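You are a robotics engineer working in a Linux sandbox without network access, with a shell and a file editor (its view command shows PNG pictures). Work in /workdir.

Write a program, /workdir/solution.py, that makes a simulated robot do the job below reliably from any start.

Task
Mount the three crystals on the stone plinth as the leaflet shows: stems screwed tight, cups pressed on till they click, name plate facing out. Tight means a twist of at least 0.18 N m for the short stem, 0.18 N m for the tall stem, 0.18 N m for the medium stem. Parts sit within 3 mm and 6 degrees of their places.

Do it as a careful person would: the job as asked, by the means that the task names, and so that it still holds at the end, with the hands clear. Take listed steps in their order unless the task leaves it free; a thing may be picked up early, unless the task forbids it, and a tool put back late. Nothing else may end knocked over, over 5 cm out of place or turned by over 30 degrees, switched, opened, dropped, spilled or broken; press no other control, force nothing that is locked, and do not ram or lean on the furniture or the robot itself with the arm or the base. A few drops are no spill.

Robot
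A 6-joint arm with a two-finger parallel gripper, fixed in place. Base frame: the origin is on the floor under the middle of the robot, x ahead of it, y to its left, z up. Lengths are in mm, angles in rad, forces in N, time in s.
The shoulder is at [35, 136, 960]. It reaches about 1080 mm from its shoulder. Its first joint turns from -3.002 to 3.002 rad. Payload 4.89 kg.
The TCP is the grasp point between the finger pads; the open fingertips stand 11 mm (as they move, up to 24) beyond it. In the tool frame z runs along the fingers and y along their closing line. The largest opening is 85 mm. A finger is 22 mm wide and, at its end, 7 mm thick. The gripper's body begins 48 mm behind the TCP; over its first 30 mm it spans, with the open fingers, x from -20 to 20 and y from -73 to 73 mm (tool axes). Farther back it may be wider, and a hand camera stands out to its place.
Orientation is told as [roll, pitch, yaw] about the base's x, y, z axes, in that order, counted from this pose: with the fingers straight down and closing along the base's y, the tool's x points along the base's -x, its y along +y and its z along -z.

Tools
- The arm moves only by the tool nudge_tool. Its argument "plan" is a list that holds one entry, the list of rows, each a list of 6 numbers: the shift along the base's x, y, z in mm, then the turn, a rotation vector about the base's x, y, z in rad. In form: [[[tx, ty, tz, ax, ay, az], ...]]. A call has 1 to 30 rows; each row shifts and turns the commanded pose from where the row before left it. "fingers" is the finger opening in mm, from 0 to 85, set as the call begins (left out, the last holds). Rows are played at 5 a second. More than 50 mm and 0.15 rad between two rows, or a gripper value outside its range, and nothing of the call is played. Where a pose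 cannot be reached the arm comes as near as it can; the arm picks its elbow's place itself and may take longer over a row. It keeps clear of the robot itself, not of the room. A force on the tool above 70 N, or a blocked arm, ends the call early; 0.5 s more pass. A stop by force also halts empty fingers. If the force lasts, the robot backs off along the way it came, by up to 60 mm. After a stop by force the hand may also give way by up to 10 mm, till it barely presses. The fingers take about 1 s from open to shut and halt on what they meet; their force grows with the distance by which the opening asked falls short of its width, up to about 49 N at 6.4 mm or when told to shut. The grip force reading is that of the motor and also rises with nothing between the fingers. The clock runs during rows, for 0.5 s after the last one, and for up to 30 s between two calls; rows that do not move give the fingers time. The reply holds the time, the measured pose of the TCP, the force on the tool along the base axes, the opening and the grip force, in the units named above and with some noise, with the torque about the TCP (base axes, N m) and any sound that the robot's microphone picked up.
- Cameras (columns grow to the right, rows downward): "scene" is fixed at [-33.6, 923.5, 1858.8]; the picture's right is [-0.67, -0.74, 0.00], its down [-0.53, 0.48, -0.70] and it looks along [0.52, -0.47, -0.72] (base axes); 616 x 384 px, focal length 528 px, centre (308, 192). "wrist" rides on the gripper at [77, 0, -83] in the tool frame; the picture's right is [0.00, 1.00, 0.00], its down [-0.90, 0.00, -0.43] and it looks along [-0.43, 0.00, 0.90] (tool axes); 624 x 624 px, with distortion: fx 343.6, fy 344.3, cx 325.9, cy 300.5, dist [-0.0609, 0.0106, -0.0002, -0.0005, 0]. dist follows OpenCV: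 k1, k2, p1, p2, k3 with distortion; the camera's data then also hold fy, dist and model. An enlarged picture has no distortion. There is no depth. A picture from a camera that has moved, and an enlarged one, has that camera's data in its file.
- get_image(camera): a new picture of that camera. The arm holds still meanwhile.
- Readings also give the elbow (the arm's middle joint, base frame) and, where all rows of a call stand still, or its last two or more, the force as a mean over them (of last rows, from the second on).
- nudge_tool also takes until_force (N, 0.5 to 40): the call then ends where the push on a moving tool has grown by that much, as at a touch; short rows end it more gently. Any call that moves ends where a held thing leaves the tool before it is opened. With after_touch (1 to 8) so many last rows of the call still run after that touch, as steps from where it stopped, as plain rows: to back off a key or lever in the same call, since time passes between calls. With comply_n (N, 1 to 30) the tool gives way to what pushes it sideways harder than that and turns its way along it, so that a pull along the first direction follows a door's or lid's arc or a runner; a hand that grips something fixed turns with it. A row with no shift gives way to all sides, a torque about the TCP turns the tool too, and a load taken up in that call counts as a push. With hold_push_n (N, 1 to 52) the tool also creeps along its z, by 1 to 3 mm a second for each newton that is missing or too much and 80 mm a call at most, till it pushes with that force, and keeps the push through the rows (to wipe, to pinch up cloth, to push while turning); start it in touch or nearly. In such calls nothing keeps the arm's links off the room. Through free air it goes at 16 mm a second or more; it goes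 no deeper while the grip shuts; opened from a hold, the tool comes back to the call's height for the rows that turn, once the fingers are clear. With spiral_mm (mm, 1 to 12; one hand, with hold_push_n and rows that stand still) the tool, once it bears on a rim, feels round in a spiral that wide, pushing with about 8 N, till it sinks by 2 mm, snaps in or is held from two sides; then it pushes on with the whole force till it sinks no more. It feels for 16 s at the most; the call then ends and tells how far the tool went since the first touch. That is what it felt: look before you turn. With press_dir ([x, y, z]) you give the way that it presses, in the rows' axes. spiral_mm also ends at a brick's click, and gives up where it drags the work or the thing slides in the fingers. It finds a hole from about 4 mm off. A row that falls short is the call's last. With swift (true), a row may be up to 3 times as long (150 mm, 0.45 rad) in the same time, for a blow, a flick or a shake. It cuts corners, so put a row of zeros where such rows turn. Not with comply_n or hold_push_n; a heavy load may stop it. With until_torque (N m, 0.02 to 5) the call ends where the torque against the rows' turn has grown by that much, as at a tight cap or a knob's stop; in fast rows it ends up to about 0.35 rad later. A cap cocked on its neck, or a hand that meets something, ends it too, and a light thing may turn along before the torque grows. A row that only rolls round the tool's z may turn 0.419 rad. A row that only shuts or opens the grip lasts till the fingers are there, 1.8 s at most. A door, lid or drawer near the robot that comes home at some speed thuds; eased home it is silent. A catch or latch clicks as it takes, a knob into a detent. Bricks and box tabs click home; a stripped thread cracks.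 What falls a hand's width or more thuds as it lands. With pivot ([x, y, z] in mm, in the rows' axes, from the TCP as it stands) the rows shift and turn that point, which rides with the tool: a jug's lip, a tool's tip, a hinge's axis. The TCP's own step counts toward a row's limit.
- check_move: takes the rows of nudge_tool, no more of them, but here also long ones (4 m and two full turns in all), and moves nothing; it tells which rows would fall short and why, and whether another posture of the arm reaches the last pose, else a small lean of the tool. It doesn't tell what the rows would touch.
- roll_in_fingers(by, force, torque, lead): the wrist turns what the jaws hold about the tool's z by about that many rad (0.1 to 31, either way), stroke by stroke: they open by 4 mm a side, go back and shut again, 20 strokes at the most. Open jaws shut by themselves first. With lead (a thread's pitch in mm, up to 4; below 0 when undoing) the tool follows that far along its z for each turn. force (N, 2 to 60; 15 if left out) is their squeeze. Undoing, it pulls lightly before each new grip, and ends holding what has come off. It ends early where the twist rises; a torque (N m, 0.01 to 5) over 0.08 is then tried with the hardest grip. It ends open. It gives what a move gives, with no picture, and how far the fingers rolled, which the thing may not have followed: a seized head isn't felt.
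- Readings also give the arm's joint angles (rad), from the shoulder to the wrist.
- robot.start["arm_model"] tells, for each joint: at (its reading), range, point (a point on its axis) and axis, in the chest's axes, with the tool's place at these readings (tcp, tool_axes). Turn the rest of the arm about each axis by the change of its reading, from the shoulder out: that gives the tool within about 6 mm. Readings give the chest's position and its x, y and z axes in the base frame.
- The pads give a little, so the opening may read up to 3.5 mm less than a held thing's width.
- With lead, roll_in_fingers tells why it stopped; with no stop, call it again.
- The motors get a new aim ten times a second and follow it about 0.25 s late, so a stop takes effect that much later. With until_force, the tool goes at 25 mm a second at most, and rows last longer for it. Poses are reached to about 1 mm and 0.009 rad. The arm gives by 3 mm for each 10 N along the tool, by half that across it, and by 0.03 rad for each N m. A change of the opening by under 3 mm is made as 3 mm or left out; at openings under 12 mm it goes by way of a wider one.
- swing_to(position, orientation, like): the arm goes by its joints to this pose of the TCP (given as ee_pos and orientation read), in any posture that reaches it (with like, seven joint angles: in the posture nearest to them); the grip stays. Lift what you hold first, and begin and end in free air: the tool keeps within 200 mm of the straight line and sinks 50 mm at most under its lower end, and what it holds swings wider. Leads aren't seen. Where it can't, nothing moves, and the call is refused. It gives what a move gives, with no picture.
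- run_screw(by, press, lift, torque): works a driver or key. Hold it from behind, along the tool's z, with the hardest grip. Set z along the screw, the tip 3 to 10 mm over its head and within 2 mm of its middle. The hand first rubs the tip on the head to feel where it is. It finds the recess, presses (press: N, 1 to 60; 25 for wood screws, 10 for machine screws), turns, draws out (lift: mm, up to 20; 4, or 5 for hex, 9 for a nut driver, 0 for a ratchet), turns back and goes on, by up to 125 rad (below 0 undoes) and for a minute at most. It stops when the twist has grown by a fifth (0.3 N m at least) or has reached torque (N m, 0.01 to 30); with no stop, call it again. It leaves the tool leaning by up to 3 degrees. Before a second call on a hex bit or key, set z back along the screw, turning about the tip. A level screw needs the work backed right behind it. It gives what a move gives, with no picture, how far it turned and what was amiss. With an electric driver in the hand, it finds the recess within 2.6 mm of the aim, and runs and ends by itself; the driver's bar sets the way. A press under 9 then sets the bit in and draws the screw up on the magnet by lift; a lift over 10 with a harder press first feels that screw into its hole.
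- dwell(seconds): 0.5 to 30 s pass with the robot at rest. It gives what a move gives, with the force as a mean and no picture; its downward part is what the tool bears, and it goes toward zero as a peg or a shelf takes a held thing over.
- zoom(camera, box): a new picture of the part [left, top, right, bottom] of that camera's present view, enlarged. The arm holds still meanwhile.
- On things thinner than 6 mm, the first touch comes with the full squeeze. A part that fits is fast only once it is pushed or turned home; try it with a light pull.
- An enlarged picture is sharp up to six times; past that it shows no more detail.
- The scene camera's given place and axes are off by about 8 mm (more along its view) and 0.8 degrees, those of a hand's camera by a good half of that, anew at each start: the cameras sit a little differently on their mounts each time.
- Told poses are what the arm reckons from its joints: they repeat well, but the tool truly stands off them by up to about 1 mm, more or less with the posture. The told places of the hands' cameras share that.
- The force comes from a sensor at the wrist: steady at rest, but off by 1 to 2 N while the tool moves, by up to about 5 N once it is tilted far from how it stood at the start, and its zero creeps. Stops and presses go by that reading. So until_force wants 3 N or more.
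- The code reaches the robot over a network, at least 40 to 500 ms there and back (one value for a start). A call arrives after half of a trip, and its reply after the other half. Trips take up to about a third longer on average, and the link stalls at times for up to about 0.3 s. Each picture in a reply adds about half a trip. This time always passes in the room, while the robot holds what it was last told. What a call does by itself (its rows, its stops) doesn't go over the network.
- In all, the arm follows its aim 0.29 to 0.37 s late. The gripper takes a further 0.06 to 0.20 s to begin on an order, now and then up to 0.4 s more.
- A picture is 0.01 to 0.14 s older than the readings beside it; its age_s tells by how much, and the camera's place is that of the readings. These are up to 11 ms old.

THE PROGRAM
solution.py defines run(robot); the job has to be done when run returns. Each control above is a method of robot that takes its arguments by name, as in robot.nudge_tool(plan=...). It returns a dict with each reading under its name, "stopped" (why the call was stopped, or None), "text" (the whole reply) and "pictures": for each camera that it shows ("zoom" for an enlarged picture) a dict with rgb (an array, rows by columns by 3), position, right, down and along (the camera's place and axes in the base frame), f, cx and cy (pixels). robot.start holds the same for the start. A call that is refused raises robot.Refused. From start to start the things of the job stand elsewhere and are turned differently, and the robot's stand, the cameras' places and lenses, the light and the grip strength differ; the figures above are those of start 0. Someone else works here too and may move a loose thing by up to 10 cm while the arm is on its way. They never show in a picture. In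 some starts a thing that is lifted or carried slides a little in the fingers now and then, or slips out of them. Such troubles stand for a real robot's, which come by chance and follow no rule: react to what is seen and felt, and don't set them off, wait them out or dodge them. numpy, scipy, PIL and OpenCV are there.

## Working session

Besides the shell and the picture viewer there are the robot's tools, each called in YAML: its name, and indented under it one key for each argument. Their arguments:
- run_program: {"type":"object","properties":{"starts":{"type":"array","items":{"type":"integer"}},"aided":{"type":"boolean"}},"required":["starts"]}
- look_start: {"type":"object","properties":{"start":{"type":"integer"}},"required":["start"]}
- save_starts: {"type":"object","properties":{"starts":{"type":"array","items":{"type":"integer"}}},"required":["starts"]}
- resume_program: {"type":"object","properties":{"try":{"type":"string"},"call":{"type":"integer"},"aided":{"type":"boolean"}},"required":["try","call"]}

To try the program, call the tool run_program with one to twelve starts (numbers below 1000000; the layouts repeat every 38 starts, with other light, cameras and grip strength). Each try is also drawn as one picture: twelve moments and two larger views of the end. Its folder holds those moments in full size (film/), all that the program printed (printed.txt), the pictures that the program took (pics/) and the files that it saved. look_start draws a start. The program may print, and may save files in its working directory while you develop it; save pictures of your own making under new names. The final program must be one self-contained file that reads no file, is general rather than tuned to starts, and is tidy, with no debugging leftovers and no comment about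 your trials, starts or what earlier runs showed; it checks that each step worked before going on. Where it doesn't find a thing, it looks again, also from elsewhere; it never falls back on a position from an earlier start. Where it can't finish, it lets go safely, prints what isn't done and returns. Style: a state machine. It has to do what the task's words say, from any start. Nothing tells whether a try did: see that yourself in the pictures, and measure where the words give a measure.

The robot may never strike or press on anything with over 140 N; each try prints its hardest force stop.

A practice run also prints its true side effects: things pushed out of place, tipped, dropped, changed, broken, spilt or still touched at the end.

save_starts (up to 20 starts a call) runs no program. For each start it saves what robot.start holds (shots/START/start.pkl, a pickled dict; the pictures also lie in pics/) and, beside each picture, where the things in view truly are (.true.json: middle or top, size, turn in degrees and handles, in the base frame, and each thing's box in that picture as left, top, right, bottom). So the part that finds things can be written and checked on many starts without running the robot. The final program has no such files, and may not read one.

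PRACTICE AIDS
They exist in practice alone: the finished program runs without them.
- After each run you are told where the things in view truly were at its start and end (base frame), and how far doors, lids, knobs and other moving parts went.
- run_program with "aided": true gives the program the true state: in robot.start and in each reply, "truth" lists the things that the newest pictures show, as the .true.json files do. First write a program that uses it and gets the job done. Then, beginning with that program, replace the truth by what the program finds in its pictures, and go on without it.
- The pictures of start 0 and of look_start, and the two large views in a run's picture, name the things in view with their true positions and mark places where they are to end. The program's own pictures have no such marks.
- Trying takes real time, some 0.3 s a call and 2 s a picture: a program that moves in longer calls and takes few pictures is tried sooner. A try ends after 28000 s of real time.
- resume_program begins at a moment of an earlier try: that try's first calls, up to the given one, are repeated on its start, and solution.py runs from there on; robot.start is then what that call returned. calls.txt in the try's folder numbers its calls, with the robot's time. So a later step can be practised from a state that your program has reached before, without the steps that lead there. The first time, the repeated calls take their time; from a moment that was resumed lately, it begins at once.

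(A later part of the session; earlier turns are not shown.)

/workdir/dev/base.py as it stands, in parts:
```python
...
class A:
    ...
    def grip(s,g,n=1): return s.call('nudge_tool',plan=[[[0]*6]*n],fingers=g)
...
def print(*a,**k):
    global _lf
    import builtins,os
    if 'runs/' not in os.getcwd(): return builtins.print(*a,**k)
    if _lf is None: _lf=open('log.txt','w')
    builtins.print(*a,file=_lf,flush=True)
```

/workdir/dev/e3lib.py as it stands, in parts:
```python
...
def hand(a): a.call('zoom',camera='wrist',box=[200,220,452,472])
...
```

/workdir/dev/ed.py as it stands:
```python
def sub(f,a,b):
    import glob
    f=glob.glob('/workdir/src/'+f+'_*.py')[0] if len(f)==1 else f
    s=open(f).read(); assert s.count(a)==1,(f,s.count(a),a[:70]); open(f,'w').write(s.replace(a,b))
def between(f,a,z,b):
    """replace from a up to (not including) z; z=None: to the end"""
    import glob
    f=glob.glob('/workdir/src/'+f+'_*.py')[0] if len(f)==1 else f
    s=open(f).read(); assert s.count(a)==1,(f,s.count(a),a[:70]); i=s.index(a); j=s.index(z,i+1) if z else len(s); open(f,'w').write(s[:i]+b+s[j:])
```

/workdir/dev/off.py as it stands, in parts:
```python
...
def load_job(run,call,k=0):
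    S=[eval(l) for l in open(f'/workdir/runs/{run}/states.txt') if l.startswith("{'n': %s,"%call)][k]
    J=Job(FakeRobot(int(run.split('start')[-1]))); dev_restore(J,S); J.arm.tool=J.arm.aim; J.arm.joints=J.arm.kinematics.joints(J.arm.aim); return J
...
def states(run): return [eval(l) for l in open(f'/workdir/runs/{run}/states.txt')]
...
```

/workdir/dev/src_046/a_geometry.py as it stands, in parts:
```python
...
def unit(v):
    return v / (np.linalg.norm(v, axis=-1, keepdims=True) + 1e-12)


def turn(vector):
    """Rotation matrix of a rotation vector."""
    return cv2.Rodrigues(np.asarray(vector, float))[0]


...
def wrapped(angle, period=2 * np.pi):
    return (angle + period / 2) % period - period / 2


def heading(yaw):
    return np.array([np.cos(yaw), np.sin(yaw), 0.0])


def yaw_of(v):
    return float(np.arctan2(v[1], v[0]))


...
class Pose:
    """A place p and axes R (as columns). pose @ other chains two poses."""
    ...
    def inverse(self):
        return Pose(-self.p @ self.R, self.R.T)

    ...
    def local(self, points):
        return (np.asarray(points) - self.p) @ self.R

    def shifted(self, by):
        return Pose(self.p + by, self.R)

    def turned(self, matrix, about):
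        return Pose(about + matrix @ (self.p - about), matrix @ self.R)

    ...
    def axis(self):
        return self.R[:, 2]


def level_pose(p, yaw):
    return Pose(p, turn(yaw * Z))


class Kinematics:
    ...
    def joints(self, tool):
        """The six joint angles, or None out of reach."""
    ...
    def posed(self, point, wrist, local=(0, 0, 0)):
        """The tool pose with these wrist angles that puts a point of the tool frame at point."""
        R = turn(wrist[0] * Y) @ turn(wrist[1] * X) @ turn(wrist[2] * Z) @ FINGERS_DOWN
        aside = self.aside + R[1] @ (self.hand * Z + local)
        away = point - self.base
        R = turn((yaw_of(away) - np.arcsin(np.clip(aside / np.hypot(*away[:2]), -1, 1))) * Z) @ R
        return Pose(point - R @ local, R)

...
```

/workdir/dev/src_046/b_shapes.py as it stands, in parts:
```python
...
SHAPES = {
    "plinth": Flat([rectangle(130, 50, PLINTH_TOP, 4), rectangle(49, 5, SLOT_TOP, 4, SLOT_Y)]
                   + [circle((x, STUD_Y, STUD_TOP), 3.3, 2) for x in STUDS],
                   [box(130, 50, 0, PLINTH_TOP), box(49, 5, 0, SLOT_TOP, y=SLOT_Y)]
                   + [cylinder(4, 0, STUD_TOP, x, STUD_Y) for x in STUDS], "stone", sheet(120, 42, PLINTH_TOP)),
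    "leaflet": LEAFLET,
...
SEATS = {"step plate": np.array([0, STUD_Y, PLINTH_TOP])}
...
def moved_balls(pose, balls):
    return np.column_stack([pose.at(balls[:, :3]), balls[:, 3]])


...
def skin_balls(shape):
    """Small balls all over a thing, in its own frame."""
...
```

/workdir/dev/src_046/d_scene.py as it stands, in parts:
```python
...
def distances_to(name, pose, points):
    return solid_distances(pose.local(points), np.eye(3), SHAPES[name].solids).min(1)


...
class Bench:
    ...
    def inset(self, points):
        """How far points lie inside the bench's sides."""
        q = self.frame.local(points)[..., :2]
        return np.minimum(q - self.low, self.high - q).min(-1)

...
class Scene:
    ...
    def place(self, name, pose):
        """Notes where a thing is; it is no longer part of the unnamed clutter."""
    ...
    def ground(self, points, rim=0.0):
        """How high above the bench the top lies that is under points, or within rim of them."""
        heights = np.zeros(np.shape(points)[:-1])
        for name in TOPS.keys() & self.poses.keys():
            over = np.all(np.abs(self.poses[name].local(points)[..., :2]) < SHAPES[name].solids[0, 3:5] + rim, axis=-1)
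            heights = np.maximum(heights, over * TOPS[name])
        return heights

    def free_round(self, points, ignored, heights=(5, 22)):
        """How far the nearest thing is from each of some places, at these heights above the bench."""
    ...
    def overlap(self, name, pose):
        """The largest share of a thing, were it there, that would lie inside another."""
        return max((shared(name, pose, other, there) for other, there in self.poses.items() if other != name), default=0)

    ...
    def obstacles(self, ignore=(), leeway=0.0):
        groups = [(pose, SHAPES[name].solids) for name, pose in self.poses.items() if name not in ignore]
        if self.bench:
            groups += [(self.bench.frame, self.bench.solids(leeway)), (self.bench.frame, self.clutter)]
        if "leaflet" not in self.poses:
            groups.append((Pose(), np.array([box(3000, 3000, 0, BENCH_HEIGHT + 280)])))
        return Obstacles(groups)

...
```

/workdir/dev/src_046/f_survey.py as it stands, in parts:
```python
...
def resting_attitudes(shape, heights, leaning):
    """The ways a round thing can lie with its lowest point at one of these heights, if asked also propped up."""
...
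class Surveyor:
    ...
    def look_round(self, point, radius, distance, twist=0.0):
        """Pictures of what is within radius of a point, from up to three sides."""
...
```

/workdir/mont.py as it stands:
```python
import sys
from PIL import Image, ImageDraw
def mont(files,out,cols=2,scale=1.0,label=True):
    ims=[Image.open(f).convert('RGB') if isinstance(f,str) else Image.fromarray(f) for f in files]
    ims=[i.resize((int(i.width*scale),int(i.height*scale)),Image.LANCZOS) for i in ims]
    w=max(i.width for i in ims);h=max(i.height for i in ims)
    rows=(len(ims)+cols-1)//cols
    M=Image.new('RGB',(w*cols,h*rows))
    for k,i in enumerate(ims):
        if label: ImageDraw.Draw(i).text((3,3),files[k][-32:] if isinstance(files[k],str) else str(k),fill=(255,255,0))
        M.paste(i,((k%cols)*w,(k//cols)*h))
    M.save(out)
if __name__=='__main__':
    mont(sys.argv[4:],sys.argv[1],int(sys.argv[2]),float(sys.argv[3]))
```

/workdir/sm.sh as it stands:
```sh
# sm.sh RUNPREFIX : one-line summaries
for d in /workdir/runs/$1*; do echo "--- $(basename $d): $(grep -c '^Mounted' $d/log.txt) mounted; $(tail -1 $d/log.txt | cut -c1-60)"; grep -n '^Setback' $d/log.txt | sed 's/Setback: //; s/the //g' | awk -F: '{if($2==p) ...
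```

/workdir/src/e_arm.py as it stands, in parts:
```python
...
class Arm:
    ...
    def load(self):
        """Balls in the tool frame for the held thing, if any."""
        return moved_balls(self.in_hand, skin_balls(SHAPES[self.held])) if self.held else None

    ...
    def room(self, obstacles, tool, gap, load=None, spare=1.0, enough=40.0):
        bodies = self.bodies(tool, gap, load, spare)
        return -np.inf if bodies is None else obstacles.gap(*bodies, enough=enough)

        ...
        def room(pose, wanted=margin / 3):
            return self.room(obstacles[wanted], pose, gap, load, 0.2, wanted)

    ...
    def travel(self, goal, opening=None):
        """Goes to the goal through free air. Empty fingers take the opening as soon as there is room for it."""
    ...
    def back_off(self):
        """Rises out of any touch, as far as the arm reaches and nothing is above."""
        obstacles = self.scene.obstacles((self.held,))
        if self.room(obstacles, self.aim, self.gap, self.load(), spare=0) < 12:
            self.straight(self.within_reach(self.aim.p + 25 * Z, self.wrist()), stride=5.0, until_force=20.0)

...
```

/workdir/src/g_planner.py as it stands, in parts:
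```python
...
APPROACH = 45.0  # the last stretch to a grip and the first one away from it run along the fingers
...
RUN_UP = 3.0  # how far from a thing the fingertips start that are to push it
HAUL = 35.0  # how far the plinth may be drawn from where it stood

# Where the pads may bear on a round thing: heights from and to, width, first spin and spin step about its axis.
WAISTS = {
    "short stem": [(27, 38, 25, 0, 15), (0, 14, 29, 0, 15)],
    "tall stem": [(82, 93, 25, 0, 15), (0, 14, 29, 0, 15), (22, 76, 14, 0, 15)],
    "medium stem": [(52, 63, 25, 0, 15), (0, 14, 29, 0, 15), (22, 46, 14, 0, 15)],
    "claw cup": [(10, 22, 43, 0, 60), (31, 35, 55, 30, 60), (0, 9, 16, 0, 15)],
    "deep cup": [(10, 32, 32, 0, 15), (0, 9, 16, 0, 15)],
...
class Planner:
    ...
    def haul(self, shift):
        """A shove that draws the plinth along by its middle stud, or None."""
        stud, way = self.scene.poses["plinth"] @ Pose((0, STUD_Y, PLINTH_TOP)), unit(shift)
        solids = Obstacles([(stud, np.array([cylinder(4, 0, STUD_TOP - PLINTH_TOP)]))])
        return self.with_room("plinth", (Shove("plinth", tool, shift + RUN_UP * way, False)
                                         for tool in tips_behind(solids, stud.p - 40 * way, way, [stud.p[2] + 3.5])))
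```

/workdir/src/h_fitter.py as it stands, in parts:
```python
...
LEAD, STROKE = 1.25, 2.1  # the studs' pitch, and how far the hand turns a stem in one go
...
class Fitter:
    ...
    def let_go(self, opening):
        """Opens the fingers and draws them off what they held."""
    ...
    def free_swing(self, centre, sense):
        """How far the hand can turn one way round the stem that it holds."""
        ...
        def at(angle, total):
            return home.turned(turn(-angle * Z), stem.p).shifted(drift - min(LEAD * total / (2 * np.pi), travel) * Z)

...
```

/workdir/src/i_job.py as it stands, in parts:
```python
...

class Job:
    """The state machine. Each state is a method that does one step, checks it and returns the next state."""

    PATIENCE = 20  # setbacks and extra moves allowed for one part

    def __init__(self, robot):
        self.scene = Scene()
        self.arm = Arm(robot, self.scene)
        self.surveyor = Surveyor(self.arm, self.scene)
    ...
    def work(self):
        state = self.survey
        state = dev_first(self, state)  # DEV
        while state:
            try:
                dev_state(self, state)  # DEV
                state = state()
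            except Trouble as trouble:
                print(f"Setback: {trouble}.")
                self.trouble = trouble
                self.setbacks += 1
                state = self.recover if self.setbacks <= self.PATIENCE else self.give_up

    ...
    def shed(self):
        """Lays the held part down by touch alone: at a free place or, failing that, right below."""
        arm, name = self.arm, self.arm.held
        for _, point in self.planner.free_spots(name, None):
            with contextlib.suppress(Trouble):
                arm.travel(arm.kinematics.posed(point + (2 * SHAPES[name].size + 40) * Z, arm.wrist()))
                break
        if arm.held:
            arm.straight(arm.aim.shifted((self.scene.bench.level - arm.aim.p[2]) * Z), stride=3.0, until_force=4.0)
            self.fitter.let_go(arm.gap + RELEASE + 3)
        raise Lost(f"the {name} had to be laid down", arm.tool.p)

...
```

```bash
cd /workdir && cat > /tmp/e.py <<'EOF'
exec(open('/workdir/dev/ed.py').read())
sub('g','''HAUL = 35.0  # how far the plinth may be drawn from where it stood
''','''HAUL, GIVE = 35.0, 7.0  # how far the plinth may be drawn from where it stood, and how far the hand yields to its drag
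''')
sub('g','shift + RUN_UP * way, False)','shift + (RUN_UP + GIVE) * way, False)')
EOF
python /tmp/e.py; cat > /tmp/t.py <<'EOF'
exec(open('/workdir/dev/off.py').read())
L={}
for run in sorted(glob.glob('runs/04[0-9]_*'))+[]:
    run=run[5:]
    try: S=[s for s in states(run) if s['state']=='locate' and not s['mounted']][0]
    except Exception: continue
    L[int(run.split('start')[1])%38]=(run,S['n'])
for run in sorted(glob.glob('runs/03[0-9]_*'))[::-1]:
    run=run[5:]
    try: S=[s for s in states(run) if s['state']=='locate' and not s['mounted']][0]
    except Exception: continue
    L.setdefault(int(run.split('start')[1])%38,(run,S['n']))
pickle.dump(L,open('dev/layouts.pkl','wb'))
for k in sorted(L):
    try: J=load_job(*L[k])
    except Exception as e: print(k,'ERR',e); continue
    sc=J.scene; B=sc.bench; lf=sc.poses['leaflet']; pl=sc.poses['plinth']; o=np.array([B.low[0],B.frame.local(pl.p)[1],0]); by=yaw_of(B.frame.R[:,0])
    f=lambda p:(B.frame.local(p)-o)[:2].round(0).astype(int); a=lambda p:round(np.degrees(wrapped(yaw_of(p.R[:,0])-by)))
    print(k,'base',f(J.arm.kinematics.base),'byaw',round(np.degrees(by)),'plinth',f(pl.p)[0],a(pl),'leaf',f(lf.p),a(lf),'ends',round(B.low[1]-o[1]),round(B.high[1]-o[1]),'cb',f(sc.poses['crystal board'].p),'gap',round(distances_to('leaflet',lf,pl.at(skin_balls(SHAPES['plinth'])[:,:3])).min()),'oth' if 'other leaflet' in sc.poses else '')
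EOF
OMP_NUM_THREADS=1 timeout 550 python /tmp/t.py
```

```text
0 base [-471 -267] byaw 0 plinth 250 -83 leaf [ 473 -127] -84 ends -545 1244 cb [ 206 -239] gap 60 oth
1 base [-438 -167] byaw -45 plinth 269 92 leaf [ 510 -148] -95 ends -533 1287 cb [ 159 -249] gap 92 
2 base [-419   49] byaw 0 plinth 240 -105 leaf [ 569 -175] -91 ends -580 1239 cb [ 258 -302] gap 171 oth
3 base [-420 -224] byaw 0 plinth 250 86 leaf [519 -60] -96 ends -556 1268 cb [ 158 -275] gap 123 oth
4 base [-518  204] byaw 0 plinth 240 -90 leaf [562 -48] -83 ends -523 1296 cb [ 212 -221] gap 153 oth
5 base [-420 -231] byaw 0 plinth 241 -91 leaf [ 489 -250] -94 ends -551 1264 cb [ 192 -277] gap 113 
6 base [-421 -280] byaw 0 plinth 259 -90 leaf [ 562 -160] -84 ends -556 1253 cb [ 226 -249] gap 136 oth
7 base [-467 -300] byaw 0 plinth 259 -91 leaf [ 472 -288] -98 ends -579 1235 cb [ 187 -259] gap 90 oth
8 base [-471  -77] byaw 0 plinth 242 -95 leaf [ 581 -102] -88 ends -560 1259 cb [ 179 -283] gap 178 oth
9 base [-418 -320] byaw 0 plinth 351 90 leaf [ 533 -123] -93 ends -601 1217 cb [ 213 -295] gap 36 oth
10 base [-520 -250] byaw 0 plinth 324 95 leaf [539 -87] -100 ends -527 1287 cb [ 161 -261] gap 49 oth
11 base [-419 -219] byaw 0 plinth 275 -96 leaf [576 -92] -86 ends -548 1271 cb [ 248 -231] gap 126 oth
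12 base [-369 -167] byaw 0 plinth 239 -94 leaf [ 565 -136] -99 ends -549 1270 cb [ 210 -243] gap 187 oth
13 base [-491  258] byaw -45 plinth 274 115 leaf [ 493 -268] -92 ends -561 1252 cb [ 196 -300] gap 30 
14 base [-522 -262] byaw 0 plinth 337 -84 leaf [ 565 -100] -92 ends -591 1223 cb [ 298 -252] gap 68 oth
15 base [-420 -297] byaw 0 plinth 242 -92 leaf [ 529 -250] -104 ends -577 1237 cb [ 239 -293] gap 168 oth
16 base [-471 -205] byaw 0 plinth 252 -80 leaf [ 529 -110] -92 ends -534 1277 cb [ 136 -240] gap 111 oth
17 base [-472  -67] byaw 0 plinth 226 -100 leaf [545 -77] -83 ends -540 1251 cb [ 181 -272] gap 127 oth
18 base [-520 -211] byaw 0 plinth 243 -92 leaf [517 -37] -94 ends -539 1275 cb [ 268 -277] gap 128 oth
19 base [-368 -153] byaw 0 plinth 298 -114 leaf [ 561 -135] -85 ends -535 1279 cb [ 212 -229] gap 61 oth
20 base [-424 -198] byaw 0 plinth 276 -70 leaf [537 -45] -80 ends -523 1287 cb [ 206 -222] gap 83 oth
21 base [-490 -206] byaw -45 plinth 226 -85 leaf [ 542 -181] -84 ends -525 1288 cb [ 258 -265] gap 149 oth
22 base [-423 -272] byaw 0 plinth 244 -82 leaf [ 580 -123] -91 ends -549 1265 cb [ 239 -227] gap 172 oth
23 base [-419   83] byaw 0 plinth 315 90 leaf [ 557 -174] -94 ends -543 1281 cb [ 272 -294] gap 100 oth
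24 base [-420 -228] byaw 0 plinth 284 -92 leaf [ 510 -249] -93 ends -558 1246 cb [ 238 -270] gap 91 oth
25 base [-371  305] byaw 0 plinth 297 -109 leaf [ 558 -216] -97 ends -572 1107 cb [ 209 -315] gap 129 oth
26 base [-422 -204] byaw 0 plinth 247 -69 leaf [512 -91] -99 ends -531 1278 cb [ 235 -243] gap 73 oth
27 base [-439   -8] byaw -45 plinth 232 -103 leaf [ 498 -202] -88 ends -576 1237 cb [ 266 -243] gap 109 
28 base [-367   24] byaw 0 plinth 236 -101 leaf [ 599 -115] -91 ends -555 1184 cb [ 259 -287] gap 199 
29 base [-422 -252] byaw 0 plinth 268 -62 leaf [530 -48] -94 ends -532 1282 cb [ 218 -242] gap 59 oth
30 base [-521  -31] byaw 0 plinth 294 -76 leaf [565 -98] -83 ends -557 1222 cb [ 283 -266] gap 96 
31 base [-518   32] byaw 0 plinth 282 47 leaf [ 552 -251] -97 ends -597 1222 cb [ 220 -269] gap 116 oth
32 base [-421 -191] byaw 0 plinth 269 85 leaf [ 522 -202] -105 ends -519 1300 cb [ 208 -216] gap 129 oth
33 base [-441   -5] byaw -45 plinth 229 -90 leaf [ 552 -115] -83 ends -573 1242 cb [ 132 -247] gap 153 oth
34 base [-442  142] byaw -45 plinth 268 -117 leaf [ 542 -145] -99 ends -531 1286 cb [ 205 -227] gap 113 
35 base [-421 -202] byaw 0 plinth 297 78 leaf [540 -81] -101 ends -581 1238 cb [ 167 -263] gap 105 oth
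36 base [-518 -271] byaw 0 plinth 318 90 leaf [ 539 -130] -100 ends -552 1262 cb [ 212 -246] gap 72 
37 base [-469 -267] byaw 0 plinth 249 -80 leaf [ 543 -124] -91 ends -544 1235 cb [ 236 -225] gap 127 oth
```

```bash
cd /workdir && cat dev/chain.py; sed -n '116,142p' src/f_survey.py
```

```text
"""planner stress: chain.py SEED SECONDS"""
exec(open('/workdir/dev/off.py').read())
rng=np.random.default_rng(int(sys.argv[1])); t0=time.time()
runs=[os.path.basename(d) for d in sorted(glob.glob('/workdir/runs/04[245]*'))]
def setup(run,n):
    S=[s for s in states(run) if s['state']=='decide' and s['name']==n]
    if not S: return None
    J=Job(FakeRobot(int(run.split('start')[-1]))); dev_restore(J,S[0]); J.arm.tool=J.arm.aim; J.arm.joints=J.arm.kinematics.joints(J.arm.aim); return J
def chain(J,n):
    sc,P=J.scene,J.planner; out=''
    for k in range(9):
        m=P.plan(n)
        if m:
            P.tried[n].append(sc.poses[n]@m.grip.hand); out+='M' if m.final else 'S' if m.goal.axis[2]>0.9 else 'L'
            if m.final: return out
            sc.place(n,m.goal); continue
        b=P.blocker(n)
        if b: sc.place(b,P.plan(b,False,shun=sc.poses[n].p).goal); out+='b'; continue
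        s=P.shove(n)
        if not s: return out+'X'
        sc.place(n,sc.poses[n].shifted(s.shift)); out+='p'
    return out+'X'
def sample_case(seed):
    rng=np.random.default_rng(seed)
    run=rng.choice(runs); n=str(rng.choice(list(WAISTS)+['name plate'])); J=setup(run,n)
    if not J: return None
    sc=J.scene; sh=SHAPES[n]; ob=sc.obstacles((n,))
    for _ in range(200):
        t=rng.random(); p=(sc.poses[n].p*t+sc.seats(n)[0].p*(1-t)+rng.normal(0,70,3))*[1,1,0]+sc.bench.level*Z
        if n=='name plate': a=level_pose((0,0,0),rng.random()*6.28)@LYING@(HALF_TURN if rng.random()<.5 else Pose())
        else: A=resting_attitudes(sh,[0],False); a=A[rng.integers(len(A))]
        q=a.shifted(p)
        if sc.bench.inset(p)>25 and ob.gap(moved_balls(q.shifted(2*Z),skin_balls(sh)))>0 and sc.overlap(n,q)==0: sc.poses[n]=q; return run,n,J
if __name__=='__main__' and len(sys.argv)>2:
  seed=int(sys.argv[1]); C=collections.Counter()
  while time.time()-t0<float(sys.argv[2]):
    seed+=1; c=sample_case(seed)
    if not c: continue
    run,n,J=c; q=J.scene.poses[n]; t=time.time(); r=chain(J,n); C[r]+=1
    if 'X' in r or len(r)>4 or time.time()-t>40: print(seed,run,n,q.p.round(),q.axis.round(2),r,round(time.time()-t),flush=True)
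  print(seed,C.most_common())
    def overview(self, swing):
        """From high up, finds the bench and roughly the plinth and the leaflet."""
        arm = self.arm
        fixed = arm.robot.start["pictures"]["scene"]
        watched = fixed["position"] + fixed["along"] * (BENCH_HEIGHT - fixed["position"][2]) / fixed["along"][2]
        ahead = yaw_of(watched) + swing
        self.wide = []
        for lean, pitch in ((0.5, -0.25), (0.0, -0.25), (-0.5, -0.25), (-0.35, 0.1), (0.35, 0.1)):
            R = turn(ahead * Z) @ turn(lean * X) @ turn(pitch * Y) @ FINGERS_DOWN
            arm.travel(Pose(520 * heading(ahead) + (BENCH_HEIGHT + 640) * Z - R @ CAMERA.p, R), 85)
            self.wide.append(arm.picture([0, 0, *arm.lens["rgb"].shape[1::-1]]))
        self.read_overview(750 * heading(ahead))

    def read_overview(self, near):
        scene = self.scene
        scene.bench = Bench.seen_in(self.wide, self.arm.optics, near)
        score, plinth = self.find_flat("plinth", self.wide[1:2], near, 500, 4.0, level_attitudes(), 0.3)[0]
        if score < 0.3:
            raise Trouble("the plinth is not in view")
        scene.poses["plinth"] = plinth
        facing = [level_pose((0, 0, 0), yaw_of(-scene.bench.frame.R[:, 1]) + a) for a in np.arange(-0.6, 0.6, 0.04)]
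        for name, radius in (("leaflet", 550), ("other leaflet", 1200)):
            for score, pose in self.find_flat(name, self.wide, near, radius, 6.0, facing, 0.1):
                if score > 0.25 and (name == "leaflet" or np.linalg.norm(pose.p - plinth.p) > 650):
                    scene.poses[name] = pose
                    break
```

```bash
cd /workdir && cat > dev/layouts.py <<'EOF'
"""whole-job planner stress on made-up layouts: layouts.py SEED SECONDS"""
exec(open('/workdir/dev/off.py').read())
L=pickle.load(open('/workdir/dev/layouts.pkl','rb'))
def make(seed):
    rng=np.random.default_rng(seed); U=rng.uniform
    J=load_job(*L[rng.integers(38)]); sc=J.scene; B=sc.bench; pl=sc.poses['plinth']; arm=J.arm
    F=Pose(B.frame.at([B.low[0],B.frame.local(pl.p)[1],0]),B.frame.R)
    loose={n:sc.poses.pop(n) for n in list(sc.poses) if n in WAISTS}
    if len(loose)<9: return None
    sc.clutter=sc.clutter[F.local(B.frame.at(sc.clutter[:,:3]))[:,1]>480]
    for _ in range(500):
        flip=rng.random()<0.5
        sc.poses['plinth']=F@level_pose((U(250,360) if flip else U(225,345),0,0),np.radians(90+rng.normal(0,22) if flip else -90+rng.normal(0,18)))
        sc.poses['leaflet']=F@level_pose((U(470,590),U(-290,-35),0),np.radians(-92+U(-13,13)))
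        g=lambda a,b:distances_to(a,sc.poses[a],sc.poses[b].at(skin_balls(SHAPES[b])[:,:3])).min()
        if g('leaflet','plinth')>22 and all(g(a,'plinth')>15 and g('leaflet',a)>10 for a in ('crystal board','peg board','step plate')): break
    else: return None
    for n,p in loose.items():
        for k in range(300):
            q=p.turned(turn(U(0,6.28)*Z),p.at(SHAPES[n].middle)).shifted(np.append(rng.normal(0,30+k/3,2),0)); m=q.at(SHAPES[n].middle)
            if k<3 and sc.ground(p.p,20)>0: q=p
            gap=sc.obstacles().gap(moved_balls(q,skin_balls(SHAPES[n])))
            if -3<gap<2 and B.inset(m)>45 and sc.overlap(n,q)==0 and (q is p or sc.free_round(q.at(skin_balls(SHAPES[n])[:,:3]),n).min()>15): sc.poses[n]=q; break
            if k==3: p=min(resting_attitudes(SHAPES[n],[0],False),key=lambda a:abs(a.axis[2]-p.axis[2])).shifted(p.p*[1,1,0]+B.level*Z)
        else: return None
    skew=rng.random()<0.2; base=F.at([rng.choice([-370,-420,-420,-470,-520])-20*skew,U(-320,-150) if rng.random()<.6 else U(-150,305),0])
    R=turn((-np.pi/4*skew-yaw_of(F.R[:,0]))*Z); T=Pose((arm.kinematics.base-R@base)*[1,1,0],R)
    sc.poses={n:T@p for n,p in sc.poses.items()}; B.frame=T@B.frame
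    if max(np.linalg.norm((sc.poses[n].p-arm.kinematics.base)[:2]) for n in [*SEATS,'plinth'])>1010 or np.linalg.norm((sc.poses['plinth'].p-arm.kinematics.base)[:2])>915: return None
    arm.home=arm.aim=arm.tool=arm.kinematics.posed(530*heading(yaw_of(sc.poses['plinth'].p))+1035*Z,(0,0,0)); arm.joints=arm.kinematics.joints(arm.aim)
    def play(poses,rest=0,**o):
        poses=list(poses)
        if poses: arm.aim=arm.tool=poses[-1]; arm.joints=arm.kinematics.joints(arm.aim)
        if 'fingers' in o: arm.gap=o['fingers']
    arm.play=play; arm.look_past=arm.close_up=arm.picture=lambda *a:None
    return J
def job(J):
    sc,arm,P,sv,ft=J.scene,J.arm,J.planner,J.surveyor,J.fitter; notes=[]
    def inspect(n,twist): sv.look_round(sc.poses[n].at(SHAPES[n].middle),0,max(230,2.3*SHAPES[n].size),twist); return sc.poses[n]
    sv.inspect=inspect; sv.plinth_in_place=lambda:True; sv.search=lambda *a:None
    sv.read_plinth=lambda v:len(v)<5 and notes.append('views%d'%len(v)); sv.overview=lambda s:None
    def take(m):
        tool=sc.poses[m.name]@m.grip.hand; arm.travel(tool.shifted(-APPROACH*tool.axis),m.opening); arm.play([tool],fingers=m.grip.width); arm.held,arm.in_hand=m.name,m.grip.hand.inverse(); J.moves+=1
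        if m.final:
            r=min(arm.room(sc.obstacles((m.name,)),(m.goal@m.grip.hand).shifted(3.5*Z),m.grip.width+10,spare=0,enough=8),8)
            if r<0.5: notes.append('%s room %.1f'%(m.name,r))
    def lower(goal,force=0): arm.play([J.move.goal@arm.in_hand.inverse()]); return 0
    def screw():
        stem=arm.tool@arm.in_hand; a=ft.free_swing(stem.p,-1)-0.2; b=min(ft.free_swing(stem.p,1),STROKE-a)
        if a+b<1: notes.append('%s swing %.1f'%(arm.held,a+b))
        ft.let_go(arm.gap+10); return True
    def shove(n,tool,shift,on_top):
        arm.travel(tool.shifted(APPROACH*Z),0); arm.play([tool.shifted(shift+25*Z)]); sc.place(n,sc.poses[n].shifted(shift-(11 if n=='plinth' else 3)*unit(shift)))
    ft.take=take; ft.check_hold=lambda:0; ft.lower=lower; ft.screw=screw; ft.press=lambda:ft.let_go(arm.gap+16) or True; ft.shove=shove; J.moves=0; J.surveyed=False; J.hauls=3
    import io; buf=io.StringIO()
    with contextlib.redirect_stdout(buf):
        try: J.work()
        except Exception as e: notes.append('CRASH %r'%e)
    out=buf.getvalue().splitlines()
    return collections.Counter(l for l in out if l.startswith(('Setback','Not done'))),notes,out
dev_state=lambda J,s:None
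if __name__=='__main__' and len(sys.argv)>2:
    seed=int(sys.argv[1]); t0=time.time(); n=0
    while time.time()-t0<float(sys.argv[2]):
        seed+=1; J=make(seed)
        if not J: continue
        t=time.time(); c,notes,_=job(J); n+=1
        print(seed,'moves',J.moves,dict(c) or '',notes or '',round(time.time()-t),flush=True)
EOF
(OMP_NUM_THREADS=1 timeout 2400 python dev/layouts.py 0 1800 > /tmp/l0.txt 2>&1 &) ; (OMP_NUM_THREADS=1 timeout 2400 python dev/layouts.py 5000 1800 > /tmp/l1.txt 2>&1 &) ; sleep 400; cat /tmp/l0.txt /tmp/l1.txt | cut -c1-250
```

```text
1 moves 17   32
2 moves 14   25
3 moves 16   36
6 moves 16   37
7 moves 14   22
8 moves 15   32
11 moves 14   30
12 moves 17   33
18 moves 14   23
19 moves 16   28
21 moves 16   26
23 moves 17   31
24 moves 14 {'Setback: there is no room where the hand should go.': 1}  26
5001 moves 15   25
5002 moves 17   31
5003 moves 15   24
5004 moves 16   35
5005 moves 15   33
5007 moves 16   37
5008 moves 14   23
5009 moves 16   29
5011 moves 16   31
5012 moves 14   20
5013 moves 14   20
5016 moves 17   28
5017 moves 16   31
```

```bash
sleep 570; cat /tmp/l0.txt /tmp/l1.txt | wc -l; grep -h "[[{]" /tmp/l0.txt /tmp/l1.txt | cut -c1-300
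```

```text
66
24 moves 14 {'Setback: there is no room where the hand should go.': 1}  26
```

```bash
sleep 570; cat /tmp/l0.txt /tmp/l1.txt | wc -l
```

```text
105
```

```bash
sleep 300; cat /tmp/l0.txt /tmp/l1.txt | wc -l; grep -h "[[{]" /tmp/l0.txt /tmp/l1.txt | cut -c1-300
```

```text
124
24 moves 14 {'Setback: there is no room where the hand should go.': 1}  26
```

```bash
cd /workdir && sed -n 1,45p src/a_geometry.py; cat > /tmp/e.py <<'EOF'
exec(open('/workdir/dev/ed.py').read())
sub('i','''            except Trouble as trouble:
''','''            except (Trouble, *UNREADABLE) as trouble:
                isinstance(trouble, Trouble) or print("CRASH", __import__("traceback").format_exc())  # DEV
''')
sub('i','''class Job:''','''UNREADABLE = (ValueError, LookupError, cv2.error)  # what evaluating a picture that shows nothing of use may raise


class Job:''')
s=open('/workdir/src/i_job.py').read(); s=s.replace('''        with contextlib.suppress(Trouble):
            self.arm.back_off()''','''        with contextlib.suppress(Trouble, *UNREADABLE):
            self.arm.back_off()'''); open('/workdir/src/i_job.py','w').write(s)
EOF
python /tmp/e.py; python build.py dev
```

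```text
"""Mounts three crystals on a stone plinth, as the leaflet shows.

The hand camera is calibrated on the plinth, and every thing is found by fitting its
known outline to several pictures. Grips and paths are planned against a model of what
was seen. A state machine (class Job) takes the steps of the leaflet in their order.
Lengths are in mm, angles in rad, forces in N.
"""
import collections
import contextlib
import functools
import itertools

import cv2
import numpy as np
from scipy import ndimage
from scipy.spatial.transform import Rotation

X, Y, Z = np.eye(3)
FINGERS_DOWN = np.diag([-1.0, 1.0, -1.0])


class Trouble(Exception):
    """A step did not work; it may be tried again."""


class Lost(Trouble):
    """A thing is not where it was believed to be; near is where it was last known."""

    def __init__(self, text, near=None):
        super().__init__(text)
        self.near = near


# ---------------------------------------------------------------- geometry

def unit(v):
    return v / (np.linalg.norm(v, axis=-1, keepdims=True) + 1e-12)


def turn(vector):
    """Rotation matrix of a rotation vector."""
    return cv2.Rodrigues(np.asarray(vector, float))[0]


def turn_vector(matrix):
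```

run_program:
  starts: [90,91,92,93,94,95,96,97,98,124]
  aided: true

```text
start 90: the program ran to its end; ended at 1833 s after 783 calls; force stops 0; side effects: none; picture: runs/049_start90/film.png
truly, at the start (base frame, mm): stone plinth middle [920.0, 262.0, 764.0], turned -84.0 degrees; step plate middle [654.0, 182.0, 761.0], turned -76.0 degrees; name plate middle [956.0, 6.0, 765.0], turned -93.0 degrees; rose quartz ball middle [868.0, -113.0, 764.0], turned 41.0 degrees; amethyst point middle [791.0, -158.0, 778.0], turned -6.0 degrees; selenite tower middle [729.0, -74.0, 774.0], turned 114.0 degrees; short stem middle [622.0, 477.0, 753.0], turned 104.0 degrees; claw cup middle [766.0, 326.0, 757.0], turned -60.0 degrees; tall stem middle [608.0, 372.0, 750.0], turned 111.0 degrees; deep cup middle [691.0, 440.0, 766.0], turned 71.0 degrees; medium stem middle [645.0, 541.0, 753.0], turned -18.0 degrees; wide cup middle [731.0, 639.0, 750.0], turned -42.0 degrees; crystal board middle [881.0, 10.0, 749.0], turned -93.0 degrees; plate rest middle [654.0, 182.0, 749.0], turned -76.0 degrees
truly, at the end (base frame, mm): stone plinth middle [920.0, 262.0, 764.0], turned -84.0 degrees; step plate middle [934.0, 264.0, 776.0], turned -84.0 degrees; name plate middle [885.0, 258.0, 789.0], turned -84.0 degrees; rose quartz ball middle [925.0, 343.0, 864.0], turned 92.0 degrees; amethyst point middle [934.0, 263.0, 931.0], turned 22.0 degrees; selenite tower middle [942.0, 184.0, 897.0], turned 144.0 degrees; short stem middle [925.0, 343.0, 806.0], turned -111.0 degrees; tall stem middle [934.0, 264.0, 833.0], turned -118.0 degrees; deep cup middle [934.0, 264.0, 895.0], turned 64.0 degrees; medium stem middle [942.0, 184.0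, 818.0], turned 49.0 degrees; wide cup middle [942.0, 184.0, 860.0], turned 175.0 degrees; crystal board middle [881.0, 10.0, 749.0], turned -93.0 degrees; plate rest middle [654.0, 182.0, 749.0], turned -76.0 degrees

start 91: the program ran to its end; ended at 2713 s after 1235 calls; force stops 0; side effects: none; picture: runs/049_start91/film.png
truly, at the start (base frame, mm): stone plinth middle [722.0, 297.0, 764.0], turned -92.0 degrees; step plate middle [580.0, 290.0, 761.0], turned -67.0 degrees; name plate middle [794.0, -4.0, 765.0], turned -96.0 degrees; rose quartz ball middle [710.0, 115.0, 764.0], turned 13.0 degrees; amethyst point middle [580.0, 13.0, 778.0], turned 163.0 degrees; selenite tower middle [558.0, 93.0, 774.0], turned 49.0 degrees; short stem middle [816.0, 354.0, 753.0], turned -126.0 degrees; claw cup middle [836.0, 644.0, 757.0], turned 172.0 degrees; tall stem middle [857.0, 508.0, 753.0], turned 106.0 degrees; deep cup middle [693.0, 584.0, 766.0], turned -69.0 degrees; medium stem middle [545.0, 515.0, 753.0], turned -69.0 degrees; wide cup middle [622.0, 654.0, 750.0], turned 132.0 degrees; crystal board middle [719.0, 4.0, 749.0], turned -96.0 degrees
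truly, at the end (base frame, mm): stone plinth middle [722.0, 297.0, 764.0], turned -92.0 degrees; step plate middle [736.0, 296.0, 776.0], turned -92.0 degrees; name plate middle [685.0, 297.0, 789.0], turned -92.0 degrees; rose quartz ball middle [739.0, 376.0, 864.0], turned 41.0 degrees; amethyst point middle [736.0, 296.0, 931.0], turned -166.0 degrees; selenite tower middle [734.0, 216.0, 897.0], turned 60.0 degrees; tall stem middle [736.0, 296.0, 833.0], turned 20.0 degrees; deep cup middle [736.0, 296.0, 895.0], turned -98.0 degrees; medium stem middle [733.0, 216.0, 818.0], turned -153.0 degrees; wide cup middle [733.0, 216.0, 860.0], turned 105.0 degrees; crystal board middle [719.0, 4.0, 749.0], turned -96.0 degrees

start 92: the program ran to its end; ended at 1510 s after 754 calls; force stops 0; side effects: none; picture: runs/049_start92/film.png
truly, at the start (base frame, mm): stone plinth middle [783.0, 205.0, 764.0], turned -80.0 degrees; step plate middle [652.0, 233.0, 761.0], turned -80.0 degrees; name plate middle [741.0, -38.0, 765.0], turned -93.0 degrees; rose quartz ball middle [865.0, -111.0, 764.0], turned 168.0 degrees; amethyst point middle [704.0, -171.0, 778.0], turned -76.0 degrees; selenite tower middle [891.0, 188.0, 774.0], turned 1.0 degrees; short stem middle [631.0, 382.0, 753.0], turned 74.0 degrees; claw cup middle [768.0, 425.0, 767.0], turned 159.0 degrees; tall stem middle [875.0, 563.0, 754.0], turned 31.0 degrees; deep cup middle [670.0, 598.0, 756.0], turned -67.0 degrees; medium stem middle [569.0, 332.0, 753.0], turned 141.0 degrees; wide cup middle [930.0, 381.0, 750.0], turned -34.0 degrees; plate rest middle [652.0, 233.0, 749.0], turned -80.0 degrees; crystal board middle [666.0, -34.0, 749.0], turned -93.0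 degrees; peg board middle [750.0, 485.0, 749.0], turned -88.0 degrees
truly, at the end (base frame, mm): stone plinth middle [782.0, 205.0, 764.0], turned -80.0 degrees; step plate middle [796.0, 208.0, 776.0], turned -80.0 degrees; name plate middle [747.0, 200.0, 789.0], turned -81.0 degrees; rose quartz ball middle [783.0, 286.0, 864.0], turned -167.0 degrees; amethyst point middle [797.0, 207.0, 931.0], turned -50.0 degrees; selenite tower middle [810.0, 129.0, 897.0], turned -37.0 degrees; short stem middle [783.0, 286.0, 806.0], turned 136.0 degrees; claw cup middle [783.0, 286.0, 841.0], turned 160.0 degrees; tall stem middle [796.0, 208.0, 833.0], turned 144.0 degrees; deep cup middle [796.0, 208.0, 895.0], turned -88.0 degrees; medium stem middle [810.0, 129.0, 818.0], turned 161.0 degrees; wide cup middle [810.0, 129.0, 860.0], turned -26.0 degrees; plate rest middle [652.0, 233.0, 749.0], turned -80.0 degrees; crystal board middle [666.0, -34.0, 749.0], turned -93.0 degrees; peg board middle [750.0, 485.0, 749.0], turned -88.0 degrees

start 93: the program ran to its end; ended at 1561 s after 805 calls; force stops 0; side effects: none; picture: runs/049_start93/film.png
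truly, at the start (base frame, mm): stone plinth middle [760.0, 62.0, 764.0], turned -100.0 degrees; step plate middle [640.0, 80.0, 761.0], turned -90.0 degrees; name plate middle [777.0, -250.0, 765.0], turned -122.0 degrees; rose quartz ball middle [597.0, -119.0, 764.0], turned 170.0 degrees; amethyst point middle [675.0, -242.0, 788.0], turned -167.0 degrees; selenite tower middle [862.0, -192.0, 774.0], turned -55.0 degrees; short stem middle [864.0, 285.0, 753.0], turned 7.0 degrees; claw cup middle [958.0, 378.0, 757.0], turned -116.0 degrees; tall stem middle [881.0, 214.0, 753.0], turned 76.0 degrees; deep cup middle [869.0, 65.0, 756.0], turned 180.0 degrees; medium stem middle [556.0, 115.0, 753.0], turned -131.0 degrees; wide cup middle [583.0, 330.0, 750.0], turned 178.0 degrees
truly, at the end (base frame, mm): stone plinth middle [760.0, 62.0, 764.0], turned -100.0 degrees; step plate middle [773.0, 60.0, 776.0], turned -100.0 degrees; name plate middle [724.0, 68.0, 789.0], turned -100.0 degrees; rose quartz ball middle [787.0, 138.0, 864.0], turned 175.0 degrees; amethyst point middle [774.0, 60.0, 931.0], turned -175.0 degrees; selenite tower middle [759.0, -19.0, 897.0], turned -43.0 degrees; short stem middle [787.0, 138.0, 806.0], turned 112.0 degrees; tall stem middle [773.0, 60.0, 833.0], turned -140.0 degrees; deep cup middle [773.0, 60.0, 895.0], turned 154.0 degrees; medium stem middle [759.0, -19.0, 818.0], turned -57.0 degrees; wide cup middle [759.0, -19.0, 860.0], turned 179.0 degrees

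start 94: the program ran to its end; ended at 1476 s after 731 calls; force stops 0; side effects: none; picture: runs/049_start94/film.png
truly, at the start (base frame, mm): stone plinth middle [824.0, 211.0, 764.0], turned -92.0 degrees; step plate middle [672.0, 237.0, 761.0], turned -97.0 degrees; name plate middle [924.0, -68.0, 765.0], turned -91.0 degrees; rose quartz ball middle [670.0, -172.0, 764.0], turned -66.0 degrees; amethyst point middle [805.0, -181.0, 751.0], turned 176.0 degrees; selenite tower middle [694.0, 20.0, 774.0], turned 16.0 degrees; short stem middle [707.0, 384.0, 753.0], turned -92.0 degrees; claw cup middle [911.0, 473.0, 767.0], turned 81.0 degrees; tall stem middle [921.0, 276.0, 753.0], turned -138.0 degrees; deep cup middle [645.0, 534.0, 756.0], turned -86.0 degrees; medium stem middle [850.0, 559.0, 753.0], turned 88.0 degrees; wide cup middle [769.0, 610.0, 750.0], turned 175.0 degrees
truly, at the end (base frame, mm): stone plinth middle [824.0, 211.0, 764.0], turned -92.0 degrees; step plate middle [838.0, 211.0, 776.0], turned -92.0 degrees; name plate middle [788.0, 212.0, 789.0], turned -93.0 degrees; rose quartz ball middle [841.0, 290.0, 864.0], turned -23.0 degrees; amethyst point middle [837.0, 210.0, 931.0], turned -153.0 degrees; selenite tower middle [835.0, 131.0, 897.0], turned 26.0 degrees; short stem middle [841.0, 290.0, 806.0], turned 174.0 degrees; claw cup middle [841.0, 290.0, 841.0], turned 43.0 degrees; tall stem middle [838.0, 210.0, 833.0], turned 117.0 degrees; deep cup middle [838.0, 210.0, 895.0], turned -117.0 degrees; medium stem middle [835.0, 130.0, 818.0], turned 108.0 degrees; wide cup middle [835.0, 130.0, 860.0], turned 133.0 degrees

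start 95: the program ran to its end; ended at 1476 s after 709 calls; force stops 0; side effects: none; picture: runs/049_start95/film.png
truly, at the start (base frame, mm): stone plinth middle [725.0, 153.0, 764.0], turned -114.0 degrees; step plate middle [556.0, 220.0, 761.0], turned -91.0 degrees; name plate middle [715.0, -75.0, 765.0], turned -90.0 degrees; rose quartz ball middle [511.0, 46.0, 764.0], turned 18.0 degrees; amethyst point middle [775.0, -148.0, 778.0], turned 99.0 degrees; selenite tower middle [479.0, -62.0, 774.0], turned -71.0 degrees; short stem middle [529.0, 449.0, 756.0], turned 175.0 degrees; claw cup middle [831.0, 362.0, 757.0], turned -87.0 degrees; tall stem middle [689.0, 491.0, 759.0], turned 5.0 degrees; deep cup middle [491.0, 354.0, 756.0], turned 8.0 degrees; medium stem middle [553.0, 540.0, 753.0], turned 70.0 degrees; wide cup middle [480.0, 284.0, 750.0], turned 157.0 degrees; plate rest middle [556.0, 220.0, 749.0], turned -91.0 degrees; peg board middle [638.0, 428.0, 749.0], turned -89.0 degrees
truly, at the end (base frame, mm): stone plinth middle [725.0, 154.0, 764.0], turned -114.0 degrees; step plate middle [739.0, 148.0, 776.0], turned -114.0 degrees; name plate middle [692.0, 168.0, 789.0], turned -114.0 degrees; rose quartz ball middle [770.0, 221.0, 864.0], turned 40.0 degrees; amethyst point middle [738.0, 147.0, 931.0], turned 111.0 degrees; selenite tower middle [706.0, 75.0, 897.0], turned -52.0 degrees; short stem middle [770.0, 221.0, 806.0], turned 153.0 degrees; claw cup middle [770.0, 221.0, 841.0], turned -99.0 degrees; tall stem middle [738.0, 148.0, 833.0], turned 128.0 degrees; deep cup middle [738.0, 148.0, 895.0], turned -20.0 degrees; medium stem middle [705.0, 75.0, 818.0], turned 132.0 degrees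; wide cup middle [705.0, 75.0, 860.0], turned 149.0 degrees; plate rest middle [557.0, 220.0, 749.0], turned -91.0 degrees; peg board middle [638.0, 428.0, 749.0], turned -89.0 degrees

start 96: the program ran to its end; ended at 1525 s after 756 calls; force stops 0; side effects: none; picture: runs/049_start96/film.png
truly, at the start (base frame, mm): stone plinth middle [760.0, 197.0, 764.0], turned -70.0 degrees; step plate middle [573.0, 271.0, 761.0], turned -98.0 degrees; name plate middle [765.0, -25.0, 765.0], turned -90.0 degrees; rose quartz ball middle [579.0, -161.0, 764.0], turned -93.0 degrees; amethyst point middle [511.0, 38.0, 778.0], turned 180.0 degrees; selenite tower middle [865.0, -130.0, 774.0], turned -20.0 degrees; short stem middle [549.0, 525.0, 753.0], turned 168.0 degrees; claw cup middle [581.0, 645.0, 757.0], turned -136.0 degrees; tall stem middle [781.0, 606.0, 753.0], turned -39.0 degrees; deep cup middle [715.0, 433.0, 766.0], turned -74.0 degrees; medium stem middle [702.0, 370.0, 753.0], turned -113.0 degrees; wide cup middle [803.0, 474.0, 753.0], turned 39.0 degrees; crystal board middle [690.0, -25.0, 749.0], turned -90.0 degrees
truly, at the end (base frame, mm): stone plinth middle [760.0, 197.0, 764.0], turned -70.0 degrees; step plate middle [773.0, 202.0, 776.0], turned -70.0 degrees; name plate middle [726.0, 185.0, 789.0], turned -70.0 degrees; rose quartz ball middle [746.0, 277.0, 864.0], turned -44.0 degrees; amethyst point middle [773.0, 202.0, 931.0], turned -175.0 degrees; selenite tower middle [800.0, 126.0, 897.0], turned 1.0 degrees; short stem middle [746.0, 277.0, 806.0], turned 134.0 degrees; tall stem middle [773.0, 202.0, 833.0], turned 153.0 degrees; deep cup middle [773.0, 202.0, 895.0], turned -82.0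 degrees; medium stem middle [801.0, 127.0, 818.0], turned 168.0 degrees; wide cup middle [801.0, 127.0, 860.0], turned 9.0 degrees; crystal board middle [690.0, -25.0, 749.0], turned -90.0 degrees

start 97: the program ran to its end; ended at 1628 s after 753 calls; force stops 0; side effects: none; picture: runs/049_start97/film.png
truly, at the start (base frame, mm): stone plinth middle [712.0, -363.0, 764.0], turned -130.0 degrees; step plate middle [627.0, -230.0, 761.0], turned -143.0 degrees; name plate middle [617.0, -596.0, 765.0], turned -109.0 degrees; rose quartz ball middle [424.0, -448.0, 764.0], turned -29.0 degrees; amethyst point middle [796.0, -460.0, 778.0], turned -140.0 degrees; selenite tower middle [752.0, -544.0, 774.0], turned 120.0 degrees; short stem middle [913.0, -285.0, 753.0], turned 19.0 degrees; claw cup middle [1043.0, -290.0, 757.0], turned 164.0 degrees; tall stem middle [880.0, -386.0, 753.0], turned 51.0 degrees; deep cup middle [1065.0, -78.0, 756.0], turned 174.0 degrees; medium stem middle [930.0, -157.0, 760.0], turned -23.0 degrees; wide cup middle [843.0, -49.0, 760.0], turned 106.0 degrees
truly, at the end (base frame, mm): stone plinth middle [711.0, -363.0, 764.0], turned -130.0 degrees; step plate middle [723.0, -371.0, 776.0], turned -130.0 degrees; name plate middle [684.0, -339.0, 789.0], turned -130.0 degrees; rose quartz ball middle [774.0, -311.0, 864.0], turned 5.0 degrees; amethyst point middle [722.0, -371.0, 931.0], turned -115.0 degrees; selenite tower middle [671.0, -432.0, 897.0], turned 115.0 degrees; short stem middle [774.0, -311.0, 806.0], turned 81.0 degrees; claw cup middle [774.0, -311.0, 841.0], turned 140.0 degrees; tall stem middle [722.0, -372.0, 833.0], turned 157.0 degrees; deep cup middle [722.0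, -372.0, 895.0], turned 142.0 degrees; medium stem middle [670.0, -433.0, 818.0], turned -15.0 degrees; wide cup middle [670.0, -433.0, 860.0], turned 92.0 degrees

start 98: the program ran to its end; ended at 1634 s after 756 calls; force stops 0; side effects: none; picture: runs/049_start98/film.png
truly, at the start (base frame, mm): stone plinth middle [728.0, 273.0, 764.0], turned -81.0 degrees; step plate middle [551.0, 265.0, 761.0], turned -80.0 degrees; name plate middle [798.0, 44.0, 765.0], turned -91.0 degrees; rose quartz ball middle [755.0, -101.0, 764.0], turned -56.0 degrees; amethyst point middle [566.0, -117.0, 778.0], turned -145.0 degrees; selenite tower middle [862.0, 240.0, 774.0], turned -69.0 degrees; short stem middle [658.0, 572.0, 763.0], turned -69.0 degrees; claw cup middle [887.0, 570.0, 757.0], turned -100.0 degrees; tall stem middle [751.0, 417.0, 754.0], turned 93.0 degrees; deep cup middle [670.0, 671.0, 756.0], turned -15.0 degrees; medium stem middle [536.0, 430.0, 753.0], turned -116.0 degrees; wide cup middle [616.0, 432.0, 750.0], turned -3.0 degrees
truly, at the end (base frame, mm): stone plinth middle [728.0, 273.0, 764.0], turned -82.0 degrees; step plate middle [743.0, 275.0, 776.0], turned -82.0 degrees; name plate middle [693.0, 268.0, 789.0], turned -82.0 degrees; rose quartz ball middle [730.0, 354.0, 864.0], turned -18.0 degrees; amethyst point middle [742.0, 275.0, 931.0], turned -111.0 degrees; selenite tower middle [754.0, 196.0, 897.0], turned -84.0 degrees; short stem middle [730.0, 354.0, 806.0], turned 120.0 degrees; tall stem middle [742.0, 275.0, 833.0], turned 176.0 degrees; deep cup middle [742.0, 275.0, 895.0], turned -39.0 degrees; medium stem middle [754.0, 196.0, 818.0], turned 168.0 degrees; wide cup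 middle [754.0, 196.0, 860.0], turned -38.0 degrees

start 124: the program ran to its end; ended at 1494 s after 738 calls; force stops 0; side effects: none; picture: runs/049_start124/film.png
truly, at the start (base frame, mm): stone plinth middle [904.0, 251.0, 764.0], turned 95.0 degrees; step plate middle [667.0, 258.0, 761.0], turned -80.0 degrees; name plate middle [814.0, -28.0, 765.0], turned -103.0 degrees; rose quartz ball middle [776.0, 131.0, 764.0], turned 129.0 degrees; amethyst point middle [761.0, 233.0, 778.0], turned 152.0 degrees; selenite tower middle [917.0, 66.0, 774.0], turned -173.0 degrees; short stem middle [594.0, 315.0, 753.0], turned -103.0 degrees; claw cup middle [724.0, 490.0, 767.0], turned -166.0 degrees; tall stem middle [778.0, 414.0, 757.0], turned -34.0 degrees; deep cup middle [641.0, 489.0, 756.0], turned 174.0 degrees; medium stem middle [706.0, 422.0, 753.0], turned -51.0 degrees; wide cup middle [730.0, 563.0, 760.0], turned 162.0 degrees; plate rest middle [667.0, 258.0, 749.0], turned -80.0 degrees
truly, at the end (base frame, mm): stone plinth middle [892.0, 248.0, 764.0], turned 96.0 degrees; step plate middle [879.0, 246.0, 776.0], turned -84.0 degrees; name plate middle [928.0, 251.0, 789.0], turned 96.0 degrees; rose quartz ball middle [886.0, 167.0, 864.0], turned 135.0 degrees; amethyst point middle [879.0, 246.0, 931.0], turned 155.0 degrees; selenite tower middle [871.0, 326.0, 897.0], turned -147.0 degrees; short stem middle [886.0, 167.0, 806.0], turned 90.0 degrees; claw cup middle [886.0, 167.0, 841.0], turned 155.0 degrees; tall stem middle [878.0, 246.0, 833.0], turned 112.0 degrees; deep cup middle [878.0, 246.0, 895.0], turned 138.0 degrees; medium stem middle [871.0, 326.0, 818.0], turned 162.0 degrees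; wide cup middle [871.0, 326.0, 860.0], turned 145.0 degrees; plate rest middle [667.0, 258.0, 749.0], turned -80.0 degrees
```

```bash
cd /workdir && ./sm.sh 049 | cut -c1-200; grep -l CRASH runs/049*/log.txt
```

```text
--- 049_start124: 11 mounted; The crystal stand is complete.
--- 049_start90: 11 mounted; The crystal stand is complete.
779:wide cup left fingers.
--- 049_start91: 10 mounted; Not done: name plate.
294:tall stem is no longer where it was.
306:tall stem is not where it was.
468:tall stem slid in fingers.
1167:name plate had to be pushed clear.
1179:name plate is not where it was. x2
1309:name plate is no longer where it was.
1333:name plate had to be pushed clear. x4
1442:there is no way to take name plate. x2
1572:arm was held up on its way (None). x2
1587:name plate is not where it was. x2
1721:fingers did not close on name plate.
1741:name plate is no longer where it was.
1762:name plate had to be pushed clear.
1774:name plate is not where it was.
1844:name plate is no longer where it was. x2
--- 049_start92: 11 mounted; The crystal stand is complete.
759:wide cup left fingers.
--- 049_start93: 11 mounted; The crystal stand is complete.
619:claw cup is not fast yet.
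715:deep cup did not go in.
953:amethyst point left fingers.
--- 049_start94: 11 mounted; The crystal stand is complete.
--- 049_start95: 11 mounted; The crystal stand is complete.
--- 049_start96: 11 mounted; The crystal stand is complete.
95:step plate left fingers.
--- 049_start97: 11 mounted; The crystal stand is complete.
1049:name plate had to be pushed clear.
--- 049_start98: 11 mounted; The crystal stand is complete.
145:short stem left fingers.
734:claw cup is not fast yet.
```

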